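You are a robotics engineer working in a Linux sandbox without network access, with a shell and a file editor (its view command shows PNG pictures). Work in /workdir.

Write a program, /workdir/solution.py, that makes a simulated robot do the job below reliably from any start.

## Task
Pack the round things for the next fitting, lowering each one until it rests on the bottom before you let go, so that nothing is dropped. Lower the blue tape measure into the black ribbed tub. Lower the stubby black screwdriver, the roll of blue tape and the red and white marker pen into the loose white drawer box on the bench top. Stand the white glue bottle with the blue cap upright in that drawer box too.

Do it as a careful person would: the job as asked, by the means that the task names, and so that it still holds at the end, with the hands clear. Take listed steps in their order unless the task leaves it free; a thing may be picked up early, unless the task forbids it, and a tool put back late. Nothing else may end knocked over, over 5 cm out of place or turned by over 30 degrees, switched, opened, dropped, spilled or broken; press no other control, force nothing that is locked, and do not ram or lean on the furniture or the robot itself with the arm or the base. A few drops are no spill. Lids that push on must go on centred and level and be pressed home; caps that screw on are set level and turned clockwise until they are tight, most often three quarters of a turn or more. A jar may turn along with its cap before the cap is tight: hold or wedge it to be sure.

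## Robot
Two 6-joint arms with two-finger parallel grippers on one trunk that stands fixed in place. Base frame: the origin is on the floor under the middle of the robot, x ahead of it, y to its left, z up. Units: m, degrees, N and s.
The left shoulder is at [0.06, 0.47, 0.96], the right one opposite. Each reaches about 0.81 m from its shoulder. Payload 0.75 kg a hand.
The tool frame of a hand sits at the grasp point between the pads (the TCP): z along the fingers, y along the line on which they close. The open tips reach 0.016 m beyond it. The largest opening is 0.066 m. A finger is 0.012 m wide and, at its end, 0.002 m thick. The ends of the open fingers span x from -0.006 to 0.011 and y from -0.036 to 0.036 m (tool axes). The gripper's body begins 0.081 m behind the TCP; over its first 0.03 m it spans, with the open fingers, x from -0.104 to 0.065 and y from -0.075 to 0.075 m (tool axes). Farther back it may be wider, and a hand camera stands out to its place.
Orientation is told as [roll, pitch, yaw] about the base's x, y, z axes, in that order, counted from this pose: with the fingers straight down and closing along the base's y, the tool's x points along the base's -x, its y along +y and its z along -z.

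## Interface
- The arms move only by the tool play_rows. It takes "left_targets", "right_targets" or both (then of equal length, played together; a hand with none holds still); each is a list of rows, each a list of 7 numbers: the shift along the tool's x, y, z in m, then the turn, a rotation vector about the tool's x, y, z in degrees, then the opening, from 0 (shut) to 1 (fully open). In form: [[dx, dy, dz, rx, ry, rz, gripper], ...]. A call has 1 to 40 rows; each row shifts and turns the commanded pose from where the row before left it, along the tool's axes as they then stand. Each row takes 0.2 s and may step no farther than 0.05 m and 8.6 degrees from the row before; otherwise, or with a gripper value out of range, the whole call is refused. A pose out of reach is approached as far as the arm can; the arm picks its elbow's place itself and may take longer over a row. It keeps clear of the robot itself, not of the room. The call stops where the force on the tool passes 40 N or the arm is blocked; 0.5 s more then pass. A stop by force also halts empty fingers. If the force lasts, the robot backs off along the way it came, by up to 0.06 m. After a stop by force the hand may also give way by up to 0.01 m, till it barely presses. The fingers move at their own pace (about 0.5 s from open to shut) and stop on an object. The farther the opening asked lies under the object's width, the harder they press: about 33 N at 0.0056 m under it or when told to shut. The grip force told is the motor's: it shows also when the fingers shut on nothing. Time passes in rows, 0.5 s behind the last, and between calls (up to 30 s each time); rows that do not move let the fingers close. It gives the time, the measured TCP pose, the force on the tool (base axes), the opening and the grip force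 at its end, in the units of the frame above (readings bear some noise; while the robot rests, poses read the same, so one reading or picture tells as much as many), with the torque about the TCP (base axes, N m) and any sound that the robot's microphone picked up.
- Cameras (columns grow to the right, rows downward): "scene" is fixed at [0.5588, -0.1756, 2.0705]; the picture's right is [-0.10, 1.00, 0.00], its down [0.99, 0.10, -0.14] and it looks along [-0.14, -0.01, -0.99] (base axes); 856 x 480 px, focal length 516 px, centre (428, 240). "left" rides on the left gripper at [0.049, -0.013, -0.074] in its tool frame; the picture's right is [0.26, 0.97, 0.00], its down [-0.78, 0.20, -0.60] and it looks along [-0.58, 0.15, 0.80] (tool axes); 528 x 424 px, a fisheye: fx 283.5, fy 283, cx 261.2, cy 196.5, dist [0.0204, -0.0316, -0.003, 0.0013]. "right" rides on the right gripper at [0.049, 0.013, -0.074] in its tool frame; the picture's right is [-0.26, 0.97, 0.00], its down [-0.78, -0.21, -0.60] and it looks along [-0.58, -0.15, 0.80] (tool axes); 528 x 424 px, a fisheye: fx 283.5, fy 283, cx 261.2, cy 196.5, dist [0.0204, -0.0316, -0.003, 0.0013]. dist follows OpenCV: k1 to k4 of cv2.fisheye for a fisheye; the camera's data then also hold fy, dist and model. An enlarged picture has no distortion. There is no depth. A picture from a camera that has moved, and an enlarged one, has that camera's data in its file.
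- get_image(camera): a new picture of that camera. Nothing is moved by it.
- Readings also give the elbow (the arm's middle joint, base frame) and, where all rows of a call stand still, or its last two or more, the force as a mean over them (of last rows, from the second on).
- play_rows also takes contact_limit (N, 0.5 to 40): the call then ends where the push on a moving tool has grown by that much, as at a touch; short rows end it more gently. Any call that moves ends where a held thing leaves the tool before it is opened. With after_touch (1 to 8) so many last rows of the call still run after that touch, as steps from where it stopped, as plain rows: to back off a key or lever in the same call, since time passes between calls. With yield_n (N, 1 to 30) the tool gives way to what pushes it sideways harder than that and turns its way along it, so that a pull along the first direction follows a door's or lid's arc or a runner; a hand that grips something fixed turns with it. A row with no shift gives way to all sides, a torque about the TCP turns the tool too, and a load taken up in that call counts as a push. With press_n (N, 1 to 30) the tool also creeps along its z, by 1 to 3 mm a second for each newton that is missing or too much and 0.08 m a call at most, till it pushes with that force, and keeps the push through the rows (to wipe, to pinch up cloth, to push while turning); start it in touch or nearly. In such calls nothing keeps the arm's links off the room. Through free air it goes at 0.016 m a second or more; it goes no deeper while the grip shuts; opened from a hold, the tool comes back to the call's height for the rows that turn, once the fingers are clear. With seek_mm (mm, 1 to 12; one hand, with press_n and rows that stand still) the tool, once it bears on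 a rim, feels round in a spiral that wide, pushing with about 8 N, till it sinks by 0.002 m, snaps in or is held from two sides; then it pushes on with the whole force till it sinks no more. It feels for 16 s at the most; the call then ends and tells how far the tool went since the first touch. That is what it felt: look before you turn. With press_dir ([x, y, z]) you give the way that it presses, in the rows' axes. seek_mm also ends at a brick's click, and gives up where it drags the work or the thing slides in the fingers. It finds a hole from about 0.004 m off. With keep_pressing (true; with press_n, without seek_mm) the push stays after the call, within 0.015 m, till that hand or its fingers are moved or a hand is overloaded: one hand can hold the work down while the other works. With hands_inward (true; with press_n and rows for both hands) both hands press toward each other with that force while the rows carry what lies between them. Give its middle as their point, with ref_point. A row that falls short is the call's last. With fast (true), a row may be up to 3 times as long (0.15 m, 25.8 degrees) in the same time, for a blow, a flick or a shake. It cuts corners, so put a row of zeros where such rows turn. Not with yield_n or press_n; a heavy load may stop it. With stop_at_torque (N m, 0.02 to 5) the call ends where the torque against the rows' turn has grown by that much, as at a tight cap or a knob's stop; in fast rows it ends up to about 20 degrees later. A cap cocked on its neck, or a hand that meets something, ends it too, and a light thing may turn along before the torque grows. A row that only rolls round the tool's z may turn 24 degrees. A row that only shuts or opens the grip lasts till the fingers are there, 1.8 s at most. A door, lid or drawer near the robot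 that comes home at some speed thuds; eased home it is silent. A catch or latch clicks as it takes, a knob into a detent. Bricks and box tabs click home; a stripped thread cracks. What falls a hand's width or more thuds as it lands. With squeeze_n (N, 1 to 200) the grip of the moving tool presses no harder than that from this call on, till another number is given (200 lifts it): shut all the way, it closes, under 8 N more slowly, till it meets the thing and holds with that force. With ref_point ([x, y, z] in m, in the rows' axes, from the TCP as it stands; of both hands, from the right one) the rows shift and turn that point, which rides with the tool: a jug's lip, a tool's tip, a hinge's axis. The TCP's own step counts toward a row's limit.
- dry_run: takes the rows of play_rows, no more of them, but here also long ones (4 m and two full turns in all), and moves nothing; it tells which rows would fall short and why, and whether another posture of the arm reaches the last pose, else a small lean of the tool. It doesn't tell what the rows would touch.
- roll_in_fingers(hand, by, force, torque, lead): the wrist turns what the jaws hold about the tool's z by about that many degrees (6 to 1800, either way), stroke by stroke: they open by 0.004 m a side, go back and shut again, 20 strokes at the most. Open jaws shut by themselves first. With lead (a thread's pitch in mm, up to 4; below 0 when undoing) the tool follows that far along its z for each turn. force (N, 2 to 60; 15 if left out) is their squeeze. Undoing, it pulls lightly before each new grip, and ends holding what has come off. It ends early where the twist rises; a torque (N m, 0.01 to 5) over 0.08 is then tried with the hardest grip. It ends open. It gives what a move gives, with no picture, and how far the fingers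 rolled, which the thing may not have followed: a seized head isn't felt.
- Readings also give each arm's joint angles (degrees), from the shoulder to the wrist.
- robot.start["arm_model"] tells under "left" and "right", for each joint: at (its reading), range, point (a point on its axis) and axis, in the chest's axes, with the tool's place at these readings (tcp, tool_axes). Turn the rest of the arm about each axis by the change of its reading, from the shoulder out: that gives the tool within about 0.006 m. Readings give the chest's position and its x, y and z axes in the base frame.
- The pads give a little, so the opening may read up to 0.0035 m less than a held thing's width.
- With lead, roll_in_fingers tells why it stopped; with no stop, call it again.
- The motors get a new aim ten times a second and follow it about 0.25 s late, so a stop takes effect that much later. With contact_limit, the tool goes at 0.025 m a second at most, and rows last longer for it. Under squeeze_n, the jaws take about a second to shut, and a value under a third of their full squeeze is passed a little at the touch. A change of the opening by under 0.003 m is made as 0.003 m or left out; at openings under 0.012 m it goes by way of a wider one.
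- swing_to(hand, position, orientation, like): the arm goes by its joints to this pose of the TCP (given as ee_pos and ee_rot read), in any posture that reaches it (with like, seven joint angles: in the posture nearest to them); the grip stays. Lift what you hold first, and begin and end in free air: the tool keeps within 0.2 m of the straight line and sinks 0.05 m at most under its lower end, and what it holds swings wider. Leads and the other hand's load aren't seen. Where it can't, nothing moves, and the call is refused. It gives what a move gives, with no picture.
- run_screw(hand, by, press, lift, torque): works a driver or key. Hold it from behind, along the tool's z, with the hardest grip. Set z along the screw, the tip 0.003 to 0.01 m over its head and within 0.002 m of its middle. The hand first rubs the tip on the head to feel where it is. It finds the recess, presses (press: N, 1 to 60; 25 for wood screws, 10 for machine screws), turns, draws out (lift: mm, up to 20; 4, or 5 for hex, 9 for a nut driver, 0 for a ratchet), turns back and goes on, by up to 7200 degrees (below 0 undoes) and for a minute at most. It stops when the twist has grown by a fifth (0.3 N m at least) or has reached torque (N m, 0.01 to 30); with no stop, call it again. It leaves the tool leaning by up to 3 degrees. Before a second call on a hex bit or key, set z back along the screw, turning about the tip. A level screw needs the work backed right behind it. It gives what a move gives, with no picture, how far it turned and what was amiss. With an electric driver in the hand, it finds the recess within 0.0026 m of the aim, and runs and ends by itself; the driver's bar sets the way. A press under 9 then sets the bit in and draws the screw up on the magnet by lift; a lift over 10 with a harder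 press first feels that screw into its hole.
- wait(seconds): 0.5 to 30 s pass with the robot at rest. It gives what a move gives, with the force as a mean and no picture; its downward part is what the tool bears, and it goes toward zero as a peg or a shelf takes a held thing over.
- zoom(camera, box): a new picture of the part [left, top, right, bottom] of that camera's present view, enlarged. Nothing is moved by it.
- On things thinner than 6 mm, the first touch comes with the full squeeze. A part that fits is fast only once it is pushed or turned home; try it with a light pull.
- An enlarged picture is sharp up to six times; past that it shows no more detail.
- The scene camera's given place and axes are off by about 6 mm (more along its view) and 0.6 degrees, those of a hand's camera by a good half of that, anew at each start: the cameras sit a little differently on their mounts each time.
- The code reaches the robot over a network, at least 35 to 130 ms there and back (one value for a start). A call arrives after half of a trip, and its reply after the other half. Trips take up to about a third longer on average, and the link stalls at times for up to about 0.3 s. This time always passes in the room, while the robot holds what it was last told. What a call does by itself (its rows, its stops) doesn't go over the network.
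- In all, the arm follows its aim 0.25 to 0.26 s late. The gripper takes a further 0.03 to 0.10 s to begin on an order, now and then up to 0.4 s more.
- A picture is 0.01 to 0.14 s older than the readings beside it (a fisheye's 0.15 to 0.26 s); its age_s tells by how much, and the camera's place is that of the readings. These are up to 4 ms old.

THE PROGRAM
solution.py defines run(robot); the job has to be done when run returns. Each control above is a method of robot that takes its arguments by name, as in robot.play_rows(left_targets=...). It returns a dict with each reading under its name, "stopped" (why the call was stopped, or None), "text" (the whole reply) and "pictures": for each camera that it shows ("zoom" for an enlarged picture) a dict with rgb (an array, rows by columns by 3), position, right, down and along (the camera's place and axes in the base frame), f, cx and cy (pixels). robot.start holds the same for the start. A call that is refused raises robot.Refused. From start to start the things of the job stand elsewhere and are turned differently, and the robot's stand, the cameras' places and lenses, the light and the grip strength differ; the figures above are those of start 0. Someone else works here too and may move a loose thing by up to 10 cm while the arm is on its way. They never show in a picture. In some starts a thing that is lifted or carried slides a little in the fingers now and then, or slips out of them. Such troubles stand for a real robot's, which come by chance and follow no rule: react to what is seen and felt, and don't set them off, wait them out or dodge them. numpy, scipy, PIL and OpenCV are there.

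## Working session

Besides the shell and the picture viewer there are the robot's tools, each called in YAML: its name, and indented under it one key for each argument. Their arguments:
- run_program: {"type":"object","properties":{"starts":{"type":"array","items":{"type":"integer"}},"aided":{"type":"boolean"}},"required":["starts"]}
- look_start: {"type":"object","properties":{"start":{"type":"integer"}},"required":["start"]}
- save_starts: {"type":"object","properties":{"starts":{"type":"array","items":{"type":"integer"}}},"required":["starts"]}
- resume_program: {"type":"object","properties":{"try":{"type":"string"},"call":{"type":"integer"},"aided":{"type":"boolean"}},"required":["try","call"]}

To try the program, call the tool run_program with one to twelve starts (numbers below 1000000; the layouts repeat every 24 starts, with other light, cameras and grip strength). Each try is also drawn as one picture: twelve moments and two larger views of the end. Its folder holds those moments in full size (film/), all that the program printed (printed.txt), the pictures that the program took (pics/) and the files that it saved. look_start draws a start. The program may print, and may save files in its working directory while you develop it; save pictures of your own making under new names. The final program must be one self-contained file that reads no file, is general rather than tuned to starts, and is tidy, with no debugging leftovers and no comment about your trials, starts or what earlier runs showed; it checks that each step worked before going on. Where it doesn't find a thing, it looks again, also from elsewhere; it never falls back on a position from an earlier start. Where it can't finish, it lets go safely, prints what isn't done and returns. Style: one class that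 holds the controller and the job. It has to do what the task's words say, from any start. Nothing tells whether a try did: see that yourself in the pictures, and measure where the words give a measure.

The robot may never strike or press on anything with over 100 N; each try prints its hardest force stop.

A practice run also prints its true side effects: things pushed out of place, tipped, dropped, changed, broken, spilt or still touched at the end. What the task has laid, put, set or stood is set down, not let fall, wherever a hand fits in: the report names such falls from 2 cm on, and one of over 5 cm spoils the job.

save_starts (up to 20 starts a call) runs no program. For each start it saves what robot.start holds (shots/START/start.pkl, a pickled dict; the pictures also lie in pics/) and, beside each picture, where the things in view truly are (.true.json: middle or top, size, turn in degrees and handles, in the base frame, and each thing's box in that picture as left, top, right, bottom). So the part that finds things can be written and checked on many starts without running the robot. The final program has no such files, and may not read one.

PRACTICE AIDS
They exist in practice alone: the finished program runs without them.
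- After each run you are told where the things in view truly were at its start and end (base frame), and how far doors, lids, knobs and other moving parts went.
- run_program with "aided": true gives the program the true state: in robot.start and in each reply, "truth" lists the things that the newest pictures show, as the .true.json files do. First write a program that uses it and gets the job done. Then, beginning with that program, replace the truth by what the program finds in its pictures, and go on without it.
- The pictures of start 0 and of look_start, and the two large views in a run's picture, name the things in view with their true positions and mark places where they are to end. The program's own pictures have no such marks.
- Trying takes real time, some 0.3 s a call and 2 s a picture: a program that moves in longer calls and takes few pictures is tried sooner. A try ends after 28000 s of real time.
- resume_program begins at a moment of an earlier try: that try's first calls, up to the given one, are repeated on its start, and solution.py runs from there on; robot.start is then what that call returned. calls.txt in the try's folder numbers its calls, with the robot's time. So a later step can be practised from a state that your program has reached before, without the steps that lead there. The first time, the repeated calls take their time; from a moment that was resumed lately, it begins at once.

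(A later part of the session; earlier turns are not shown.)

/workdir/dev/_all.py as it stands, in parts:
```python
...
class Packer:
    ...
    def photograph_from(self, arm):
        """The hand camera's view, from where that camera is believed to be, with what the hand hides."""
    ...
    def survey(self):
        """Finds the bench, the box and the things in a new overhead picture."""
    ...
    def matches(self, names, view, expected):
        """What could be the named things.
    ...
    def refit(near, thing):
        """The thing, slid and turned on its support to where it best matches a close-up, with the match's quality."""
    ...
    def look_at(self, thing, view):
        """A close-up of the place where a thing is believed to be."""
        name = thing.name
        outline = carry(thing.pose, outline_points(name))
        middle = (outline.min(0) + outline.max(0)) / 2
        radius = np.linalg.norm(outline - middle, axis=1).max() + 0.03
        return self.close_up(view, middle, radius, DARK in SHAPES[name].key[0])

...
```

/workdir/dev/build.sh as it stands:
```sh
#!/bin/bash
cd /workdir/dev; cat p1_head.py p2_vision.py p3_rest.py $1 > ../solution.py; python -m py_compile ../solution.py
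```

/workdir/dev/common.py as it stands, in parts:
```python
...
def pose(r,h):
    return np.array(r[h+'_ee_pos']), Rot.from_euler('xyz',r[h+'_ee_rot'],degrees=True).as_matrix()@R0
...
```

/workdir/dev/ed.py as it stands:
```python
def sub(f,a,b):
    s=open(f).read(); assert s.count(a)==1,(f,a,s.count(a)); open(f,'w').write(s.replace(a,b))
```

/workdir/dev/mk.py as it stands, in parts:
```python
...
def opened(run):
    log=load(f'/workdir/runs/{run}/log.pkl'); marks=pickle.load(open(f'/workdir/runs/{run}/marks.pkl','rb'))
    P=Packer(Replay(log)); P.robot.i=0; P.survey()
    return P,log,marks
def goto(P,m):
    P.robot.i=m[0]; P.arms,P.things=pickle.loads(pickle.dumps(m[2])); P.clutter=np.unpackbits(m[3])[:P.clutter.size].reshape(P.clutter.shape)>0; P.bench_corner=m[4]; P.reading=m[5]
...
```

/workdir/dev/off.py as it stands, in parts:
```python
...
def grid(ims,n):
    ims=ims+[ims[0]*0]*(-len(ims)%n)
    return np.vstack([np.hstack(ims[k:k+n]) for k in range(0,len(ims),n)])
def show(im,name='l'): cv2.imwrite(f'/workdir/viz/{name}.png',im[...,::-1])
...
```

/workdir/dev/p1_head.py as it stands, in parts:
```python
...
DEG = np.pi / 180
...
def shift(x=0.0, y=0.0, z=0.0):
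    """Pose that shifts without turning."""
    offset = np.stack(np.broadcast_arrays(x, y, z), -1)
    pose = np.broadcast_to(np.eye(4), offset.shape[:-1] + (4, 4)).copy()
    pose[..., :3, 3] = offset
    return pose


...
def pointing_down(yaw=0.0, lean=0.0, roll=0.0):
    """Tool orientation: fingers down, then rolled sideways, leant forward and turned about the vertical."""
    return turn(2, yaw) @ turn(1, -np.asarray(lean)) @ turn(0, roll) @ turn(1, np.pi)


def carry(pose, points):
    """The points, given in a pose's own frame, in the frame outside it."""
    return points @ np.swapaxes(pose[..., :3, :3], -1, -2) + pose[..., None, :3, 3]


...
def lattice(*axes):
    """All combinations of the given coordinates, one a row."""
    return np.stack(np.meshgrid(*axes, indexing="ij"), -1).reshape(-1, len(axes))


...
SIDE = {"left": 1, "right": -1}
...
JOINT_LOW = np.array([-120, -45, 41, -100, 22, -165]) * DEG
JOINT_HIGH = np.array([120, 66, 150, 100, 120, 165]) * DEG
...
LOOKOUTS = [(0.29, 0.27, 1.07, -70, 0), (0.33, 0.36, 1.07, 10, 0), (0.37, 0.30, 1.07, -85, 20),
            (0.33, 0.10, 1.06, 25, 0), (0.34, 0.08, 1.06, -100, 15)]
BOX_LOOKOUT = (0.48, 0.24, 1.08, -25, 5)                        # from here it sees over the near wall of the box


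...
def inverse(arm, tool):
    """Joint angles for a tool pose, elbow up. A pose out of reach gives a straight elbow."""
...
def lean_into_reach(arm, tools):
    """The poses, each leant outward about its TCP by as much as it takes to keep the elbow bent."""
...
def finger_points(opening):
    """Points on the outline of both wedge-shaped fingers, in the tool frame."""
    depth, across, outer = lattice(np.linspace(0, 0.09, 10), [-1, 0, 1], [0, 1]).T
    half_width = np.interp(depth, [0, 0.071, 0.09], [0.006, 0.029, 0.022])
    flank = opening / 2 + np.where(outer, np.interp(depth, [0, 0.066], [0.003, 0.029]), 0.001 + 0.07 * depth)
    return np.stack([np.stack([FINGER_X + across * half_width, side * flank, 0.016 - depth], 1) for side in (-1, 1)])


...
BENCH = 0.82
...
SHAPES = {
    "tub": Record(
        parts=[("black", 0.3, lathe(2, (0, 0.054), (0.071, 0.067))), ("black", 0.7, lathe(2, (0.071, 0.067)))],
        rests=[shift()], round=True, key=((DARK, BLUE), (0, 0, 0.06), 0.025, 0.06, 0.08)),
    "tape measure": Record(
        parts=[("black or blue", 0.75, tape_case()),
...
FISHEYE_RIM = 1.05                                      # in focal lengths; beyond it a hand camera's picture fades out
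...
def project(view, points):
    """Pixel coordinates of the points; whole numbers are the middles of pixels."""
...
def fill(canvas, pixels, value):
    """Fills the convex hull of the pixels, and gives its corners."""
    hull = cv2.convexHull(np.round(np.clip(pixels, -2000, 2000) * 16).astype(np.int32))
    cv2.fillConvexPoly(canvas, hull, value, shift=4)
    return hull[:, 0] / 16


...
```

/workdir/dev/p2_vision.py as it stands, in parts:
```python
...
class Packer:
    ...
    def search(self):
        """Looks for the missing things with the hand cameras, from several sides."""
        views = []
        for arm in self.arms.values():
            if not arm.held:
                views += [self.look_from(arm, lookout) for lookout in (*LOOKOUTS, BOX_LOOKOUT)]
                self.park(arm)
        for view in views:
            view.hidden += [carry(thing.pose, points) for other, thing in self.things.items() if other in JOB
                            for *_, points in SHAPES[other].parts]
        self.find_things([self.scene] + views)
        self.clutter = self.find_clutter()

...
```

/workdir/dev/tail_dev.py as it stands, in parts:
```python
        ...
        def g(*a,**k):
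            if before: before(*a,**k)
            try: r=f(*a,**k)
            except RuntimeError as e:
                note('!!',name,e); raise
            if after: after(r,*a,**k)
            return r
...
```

```bash
cd /workdir/dev; cat > q18.py <<'E'
from mk import *
P,log,marks=opened('041_start9'); m=[m for m in marks if m[1]=='survey'][-1]; goto(P,m); P.survey(); true=P.things.pop('glue bottle'); print(true.pose[:3,3],true.quality)
ims=[]
for k in range(6):
    v=P.photograph_from(P.arms['left']); c=P.matches(['glue bottle'],v,{}); im=v.rgb.copy()
    cap=carry(true.pose,np.array([[0,0,.142]]))[0]; eye=v.pose[:3,3]; sp=eye+(cap-eye)*(BENCH-eye[2])/(cap[2]-eye[2])
    r=P.refit(P.look_at(true,v),true)
    print(k,'spot',sp[:2],'refit',round(float(r.quality),2),round(float(r.seen),2),[(t.way,t.pose[:2,3],round(float(t.quality),2)) for t in sorted(c,key=lambda t:-t.quality)[:2]])
    for *_,pts in SHAPES['glue bottle'].parts: cv2.polylines(im,[cv2.convexHull(project(v,carry(true.pose,pts)).astype(np.int32))],True,(0,255,0),1)
    ims.append(cv2.resize(im,None,fx=.7,fy=.7,interpolation=cv2.INTER_AREA))
show(grid(ims,3),'q18')
E
python q18.py
```

```text
[0.425 0.557 0.82 ] 0.731937115801233
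0 spot [0.559 0.753] refit -0.6 0.0 [(1, array([ 0.177, -0.161]), 0.15), (1, array([ 0.421, -0.129]), 0.14)]
1 spot [0.54  0.729] refit -0.6 0.0 []
2 spot [0.496 0.725] refit -0.6 0.0 [(1, array([0.749, 0.185]), 0.41), (1, array([0.746, 0.156]), 0.39)]
3 spot [0.539 0.969] refit -0.6 0.0 [(1, array([0.748, 0.167]), 0.13), (1, array([0.499, 0.204]), 0.11)]
4 spot [0.507 0.935] refit -0.6 0.0 [(1, array([ 0.621, -0.035]), 0.4), (1, array([ 0.579, -0.04 ]), 0.25)]
5 spot [0.429 0.791] refit -0.51 0.03 [(1, array([0.581, 0.283]), 0.39), (1, array([0.697, 0.27 ]), 0.35)]
```

View /workdir/viz/q18.png

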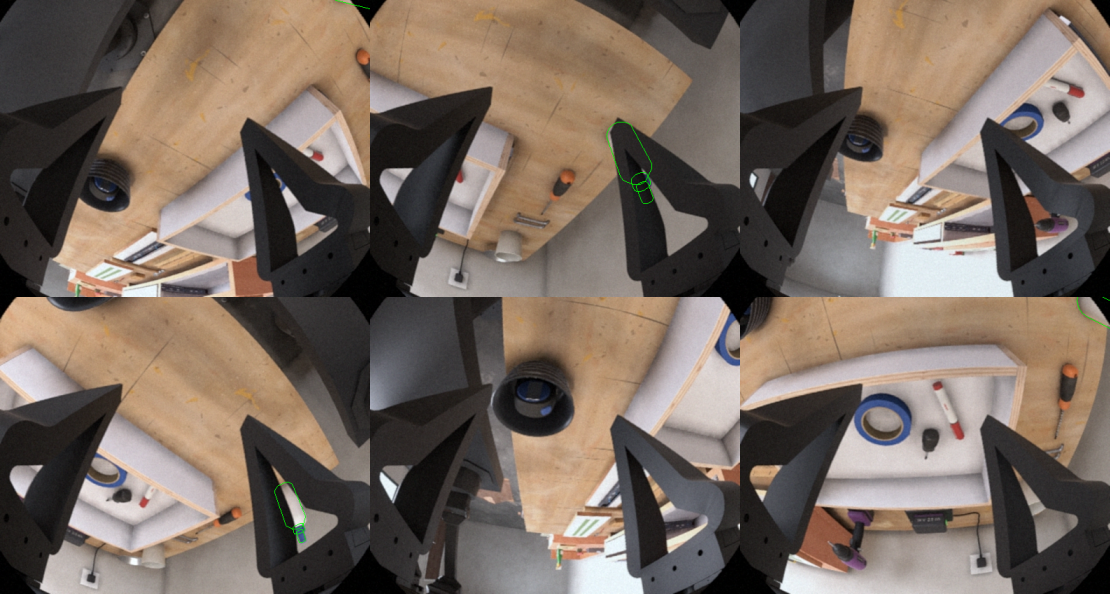

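```bash
cd /workdir/dev; cat > q19.py <<'E'
from mk import *
P,log,marks=opened('041_start9'); m=[m for m in marks if m[1]=='survey'][-1]; goto(P,m)
V={}
for h in SIDE:
    P.robot.i=0; v=P.photograph_from(P.arms[h]); arm=P.arms[h]; c=Record(**{**vars(v),'pose':arm.mount}); mask=np.zeros(v.rgb.shape[:2],np.uint8)
    for pts in finger_points(0.066)[:,:48]: fill(mask,project(c,pts),1)
    mask=cv2.dilate(mask,np.ones((15,15),np.uint8)); yy,xx=np.mgrid[:424,:528]; mask|=np.hypot(xx-v.centre[0],yy-v.centre[1])>FISHEYE_RIM*283; V[h]=(c,mask)
def cover(h,look,G,hs):
    arm=P.arms[h]; s=SIDE[h]; x,y,z,yaw,lean=look; g=lean_into_reach(arm.true,(shift(x,s*y,z)@pointing_down(s*yaw*DEG,lean*DEG))[None])[0]
    q=inverse(arm.true,g)
    if (q<JOINT_LOW).any() or (q>JOINT_HIGH).any(): return np.zeros(len(G),bool)
    c,mask=V[h]; c.pose=g@arm.mount; eye=c.pose[:3,3]; ok=np.ones(len(G),bool)
    for hh in hs:
        p=np.c_[G,np.full(len(G),BENCH+hh)]; u=project(c,p); ins=(u>8).all(1)&(u[:,0]<520)&(u[:,1]<416); ui=u.astype(int).clip(0,[527,423])
        ok&=ins&(mask[ui[:,1],ui[:,0]]==0)&(np.linalg.norm(p-eye,axis=1)<0.45)
    sp=eye+(p-eye)*(BENCH-eye[2])/(p[:,2:]-eye[2])
    return ok&(abs(sp[:,1])<0.73)&(sp[:,0]<0.85)
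GL=lattice(np.arange(0.24,0.62,0.02),np.arange(0.2,0.58,0.02)); GR=lattice(np.arange(0.22,0.66,0.02),-np.arange(0.15,0.55,0.02))
def both(l): return np.r_[cover('left',l,GL,(0.06,0.11,0.15)),cover('right',l,GR,(0,0.05))]
base=np.any([both(l) for l in (*LOOKOUTS,BOX_LOOKOUT)],0); n=len(GL); print(base[:n].mean(),base[n:].mean())
C=lattice(np.arange(0.3,0.56,0.05),np.arange(0.3,0.51,0.05),[1.1],np.arange(-60,91,15),[0,10])
R=np.array([both(l) for l in C])|base
for i in np.argsort(-R.sum(1))[:5]: print(C[i],R[i,:n].mean(),R[i,n:].mean())
E
python q19.py
```

```text
0.8393351800554016 0.9347826086956522
[ 0.5   0.45  1.1  45.    0.  ] 0.9750692520775623 0.9847826086956522
[ 0.5  0.4  1.1 45.  10. ] 0.96398891966759 0.991304347826087
[ 0.45  0.5   1.1  75.    0.  ] 0.9667590027700831 0.9891304347826086
[ 0.5   0.45  1.1  60.   10.  ] 0.9722991689750693 0.9826086956521739
[ 0.5  0.5  1.1 75.   0. ] 0.9695290858725761 0.9847826086956522
```

```bash
cd /workdir/dev; cat > e15.py <<'E'
from ed import sub
sub('p1_head.py','''BOX_LOOKOUT = (0.48, 0.24, 1.08, -25, 5)                        # from here it sees over the near wall of the box
''','''FAR_LOOKOUTS = [(0.48, 0.24, 1.08, -25, 5), (0.5, 0.45, 1.1, 45, 0)]        # for a search: into the box, and outward
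''')
sub('p2_vision.py','''in (*LOOKOUTS, BOX_LOOKOUT)]''','''in LOOKOUTS + FAR_LOOKOUTS]''')
E
python e15.py; ./build.sh tail_dev.py; cat inject.py
```

```text
import random
blind=['glue bottle','marker']
print('blind overhead for',blind)
matches=P.matches
P.matches=lambda names,view,expected: matches([n for n in names if not(view is P.scene and n in blind)],view,expected)
```

run_program:
  starts: [9,22]

```text
start 9: the program ran to its end; ended at 1008 s after 475 calls; force stops 0; side effects: none; picture: runs/042_start9/film.png
truly, at the start (base frame, m): tape measure middle [0.445, -0.28, 0.853], turned 67.0 degrees; ribbed tub middle [0.309, -0.081, 0.855], turned -5.0 degrees; stubby screwdriver middle [0.315, -0.33, 0.836], turned 141.0 degrees; drawer box middle [0.678, 0.096, 0.87], turned 86.0 degrees; masking tape middle [0.411, 0.349, 0.832], turned 87.0 degrees; marker pen middle [0.377, 0.156, 0.829], turned -124.0 degrees; glue bottle middle [0.425, 0.549, 0.902], turned -149.0 degrees; glue bottle cap middle [0.425, 0.549, 0.976], turned -149.0 degrees
truly, at the end (base frame, m): tape measure middle [0.308, -0.079, 0.857], turned 0.0 degrees; ribbed tub middle [0.309, -0.081, 0.855], turned -5.0 degrees; stubby screwdriver middle [0.721, 0.199, 0.844], turned -18.0 degrees; drawer box middle [0.678, 0.096, 0.87], turned 86.0 degrees; masking tape middle [0.638, 0.122, 0.84], turned 143.0 degrees; marker pen middle [0.652, 0.254, 0.837], turned -165.0 degrees; glue bottle middle [0.565, 0.045, 0.91], turned 111.0 degrees
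truly, parts that move: first runner screw slides from 0 (shut) to 12 (open) mm: 0 at the start, 0 to 0 on the way, 0 at the end; second runner screw slides from 0 (shut) to 12 (open) mm: 0 at the start, 0 to 0 on the way, 0 at the end; third runner screw slides from 0 (shut) to 12 (open) mm: 0 at the start, 0 to 0 on the way, 0 at the end; left release lever of the drawer box slides from 0 (shut) to 4 (open) mm: -0 at the start, -0 to -0 on the way, -0 at the end; first nail slides from 0 (shut) to 14 (open) mm: 0 at the start, 0 to 0 on the way, 0 at the end; second nail slides from 0 (shut) to 14 (open) mm: 0 at the start, 0 to 0 on the way, 0 at the end; drill chuck turns from 0 (shut) to 360 (open) degrees: 0 at the start, 0 to 0 on the way, 0 at the end; right release lever of the drawer box slides from 0 (shut) to 4 (open) mm: -0 at the start, -0 to -0 on the way, -0 at the end
blind overhead for ['glue bottle', 'marker']

start 22: the program ran to its end; ended at 835 s after 406 calls; force stops 0; side effects: none; picture: runs/042_start22/film.png
truly, at the start (base frame, m): tape measure middle [0.514, -0.221, 0.853], turned 4.0 degrees; ribbed tub middle [0.285, -0.111, 0.855], turned -100.0 degrees; stubby screwdriver middle [0.31, -0.256, 0.836], turned 106.0 degrees; drawer box middle [0.557, 0.122, 0.87], turned 90.0 degrees; masking tape middle [0.278, 0.363, 0.832], turned 159.0 degrees; marker pen middle [0.323, 0.061, 0.829], turned 61.0 degrees; glue bottle middle [0.358, 0.541, 0.902], turned 3.0 degrees; glue bottle cap middle [0.358, 0.541, 0.976], turned 3.0 degrees
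truly, at the end (base frame, m): tape measure middle [0.289, -0.108, 0.857], turned 15.0 degrees; ribbed tub middle [0.285, -0.111, 0.855], turned -100.0 degrees; stubby screwdriver middle [0.555, 0.025, 0.844], turned 33.0 degrees; drawer box middle [0.557, 0.122, 0.87], turned 90.0 degrees; masking tape middle [0.581, 0.263, 0.84], turned -137.0 degrees; marker pen middle [0.496, 0.134, 0.837], turned -104.0 degrees; glue bottle middle [0.461, 0.242, 0.91], turned 3.0 degrees; glue bottle cap middle [0.461, 0.242, 0.984], turned 3.0 degrees
truly, parts that move: first runner screw slides from 0 (shut) to 12 (open) mm: 0 at the start, 0 to 0 on the way, 0 at the end; second runner screw slides from 0 (shut) to 12 (open) mm: 0 at the start, 0 to 0 on the way, 0 at the end; first nail slides from 0 (shut) to 14 (open) mm: 0 at the start, 0 to 0 on the way, 0 at the end; left release lever of the drawer box slides from 0 (shut) to 4 (open) mm: -0 at the start, -0 to -0 on the way, -0 at the end; third runner screw slides from 0 (shut) to 12 (open) mm: 0 at the start, 0 to 0 on the way, 0 at the end; second nail slides from 0 (shut) to 14 (open) mm: 0 at the start, 0 to 0 on the way, 0 at the end; drill chuck turns from 0 (shut) to 360 (open) degrees: 0 at the start, 0 to 0 on the way, 0 at the end; drill battery release button turns from 0 (shut) to 12 (open) degrees: -0 at the start, -0 to -0 on the way, -0 at the end
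blind overhead for ['glue bottle', 'marker']
```

```bash
cd /workdir/dev; mv inject.py inject.blind.off; for p in p1_head p2_vision p3_rest; do cp $p.py ${p:0:2}.bak8; done; ./build.sh; cd ..; wc -l solution.py; awk 'length>120' solution.py; grep -nE 'open\(|pickle|truth|import |print\(|start [0-9]|TODO|debug' solution.py; python - <<'E'
import ast,re
src=open('/workdir/solution.py').read(); t=ast.parse(src)
names=[n.name for n in ast.walk(t) if isinstance(n,ast.FunctionDef)]+[x.id for n in t.body if isinstance(n,ast.Assign) for x in ast.walk(n.targets[0]) if isinstance(x,ast.Name)]
print('unused',[n for n in names if len(re.findall(r'\b'+n+r'\b',src))<2])
E
```

```text
1324 solution.py
9:import itertools
10:from collections import Counter
11:from types import SimpleNamespace as Record
13:import cv2
14:import numpy as np
15:from scipy.optimize import least_squares
16:from scipy.spatial.transform import Rotation
1317:                print(f"Trouble: {trouble}")
1320:                print(f"Not done: the {name} is not seen to rest properly in the {container}.")
unused ['__init__']
```

run_program:
  starts: [179]

```text
start 179: the program ran to its end; ended at 3631 s after 1429 calls; force stops 0; side effects: none; picture: runs/043_start179/film.png
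truly, at the start (base frame, m): tape measure middle [0.439, -0.319, 0.853], turned 6.0 degrees; ribbed tub middle [0.331, -0.136, 0.855], turned -14.0 degrees; stubby screwdriver middle [0.304, -0.279, 0.836], turned 128.0 degrees; drawer box middle [0.6, 0.05, 0.87], turned -90.0 degrees; masking tape middle [0.308, 0.177, 0.832], turned -146.0 degrees; marker pen middle [0.309, 0.01, 0.829], turned 151.0 degrees; glue bottle middle [0.42, 0.462, 0.902], turned 123.0 degrees; glue bottle cap middle [0.42, 0.462, 0.976], turned 123.0 degrees
truly, at the end (base frame, m): tape measure middle [0.439, -0.319, 0.853], turned 6.0 degrees; ribbed tub middle [0.331, -0.136, 0.855], turned -14.0 degrees; stubby screwdriver middle [0.304, -0.279, 0.836], turned 128.0 degrees; drawer box middle [0.6, 0.05, 0.87], turned -90.0 degrees; masking tape middle [0.572, 0.225, 0.84], turned -141.0 degrees; marker pen middle [0.309, 0.01, 0.829], turned 151.0 degrees; glue bottle middle [0.42, 0.462, 0.902], turned 123.0 degrees
truly, parts that move: left release lever of the drawer box slides from 0 (shut) to 4 (open) mm: -0 at the start, -0 to -0 on the way, -0 at the end; first runner screw slides from 0 (shut) to 12 (open) mm: 0 at the start, 0 to 0 on the way, 0 at the end; second runner screw slides from 0 (shut) to 12 (open) mm: 0 at the start, 0 to 0 on the way, 0 at the end; right release lever of the drawer box slides from 0 (shut) to 4 (open) mm: -0 at the start, -0 to -0 on the way, -0 at the end; drill chuck turns from 0 (shut) to 360 (open) degrees: 0 at the start, 0 to 0 on the way, 0 at the end; third runner screw slides from 0 (shut) to 12 (open) mm: 0 at the start, 0 to 0 on the way, 0 at the end
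Trouble: the tub can't be found
Trouble: the tub can't be found
Trouble: the tub can't be found
Trouble: the tub can't be found
Trouble: the tub can't be found
Trouble: the tub can't be found
Trouble: the screwdriver can't be found
Trouble: the screwdriver can't be found
Trouble: the tape roll is no longer where it was
Trouble: the tape roll is no longer where it was
Trouble: the marker can't be found
Trouble: the marker can't be found
Trouble: the tub can't be found
Trouble: the tub can't be found
Trouble: the screwdriver can't be found
Trouble: the screwdriver can't be found
Trouble: the marker can't be found
Trouble: the marker can't be found
Trouble: the screwdriver can't be found
Trouble: the screwdriver can't be found
Trouble: the marker can't be found
Trouble: the marker can't be found
Trouble: the glue bottle can't be found
Trouble: the fingers haven't closed on the glue bottle as they should
Trouble: the fingers haven't closed on the glue bottle as they should
Trouble: the fingers haven't closed on the glue bottle as they should
Trouble: the glue bottle is no longer where it was
Trouble: the fingers haven't closed on the glue bottle as they should
Trouble: the glue bottle is no longer where it was
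Trouble: the fingers haven't closed on the glue bottle as they should
Trouble: the screwdriver can't be found
Trouble: the screwdriver can't be found
Trouble: the marker can't be found
Trouble: the marker can't be found
Not done: the tape measure is not seen to rest properly in the tub.
Not done: the screwdriver is not seen to rest properly in the box.
Not done: the marker is not seen to rest properly in the box.
Not done: the glue bottle is not seen to rest properly in the box.
```

```bash
cd /workdir; cat dev/p1_head.py dev/p2_vision.py dev/p3_rest.py | cmp - solution.py && echo "solution.py is the final build"; cmp solution.py runs/043_start179/solution.py && echo "same as run 043"; ls dev/inject*; ls runs | tail -4
```

```text
solution.py is the final build
same as run 043
dev/inject.blind.off
dev/inject.off
041_start9
042_start22
042_start9
043_start179
```

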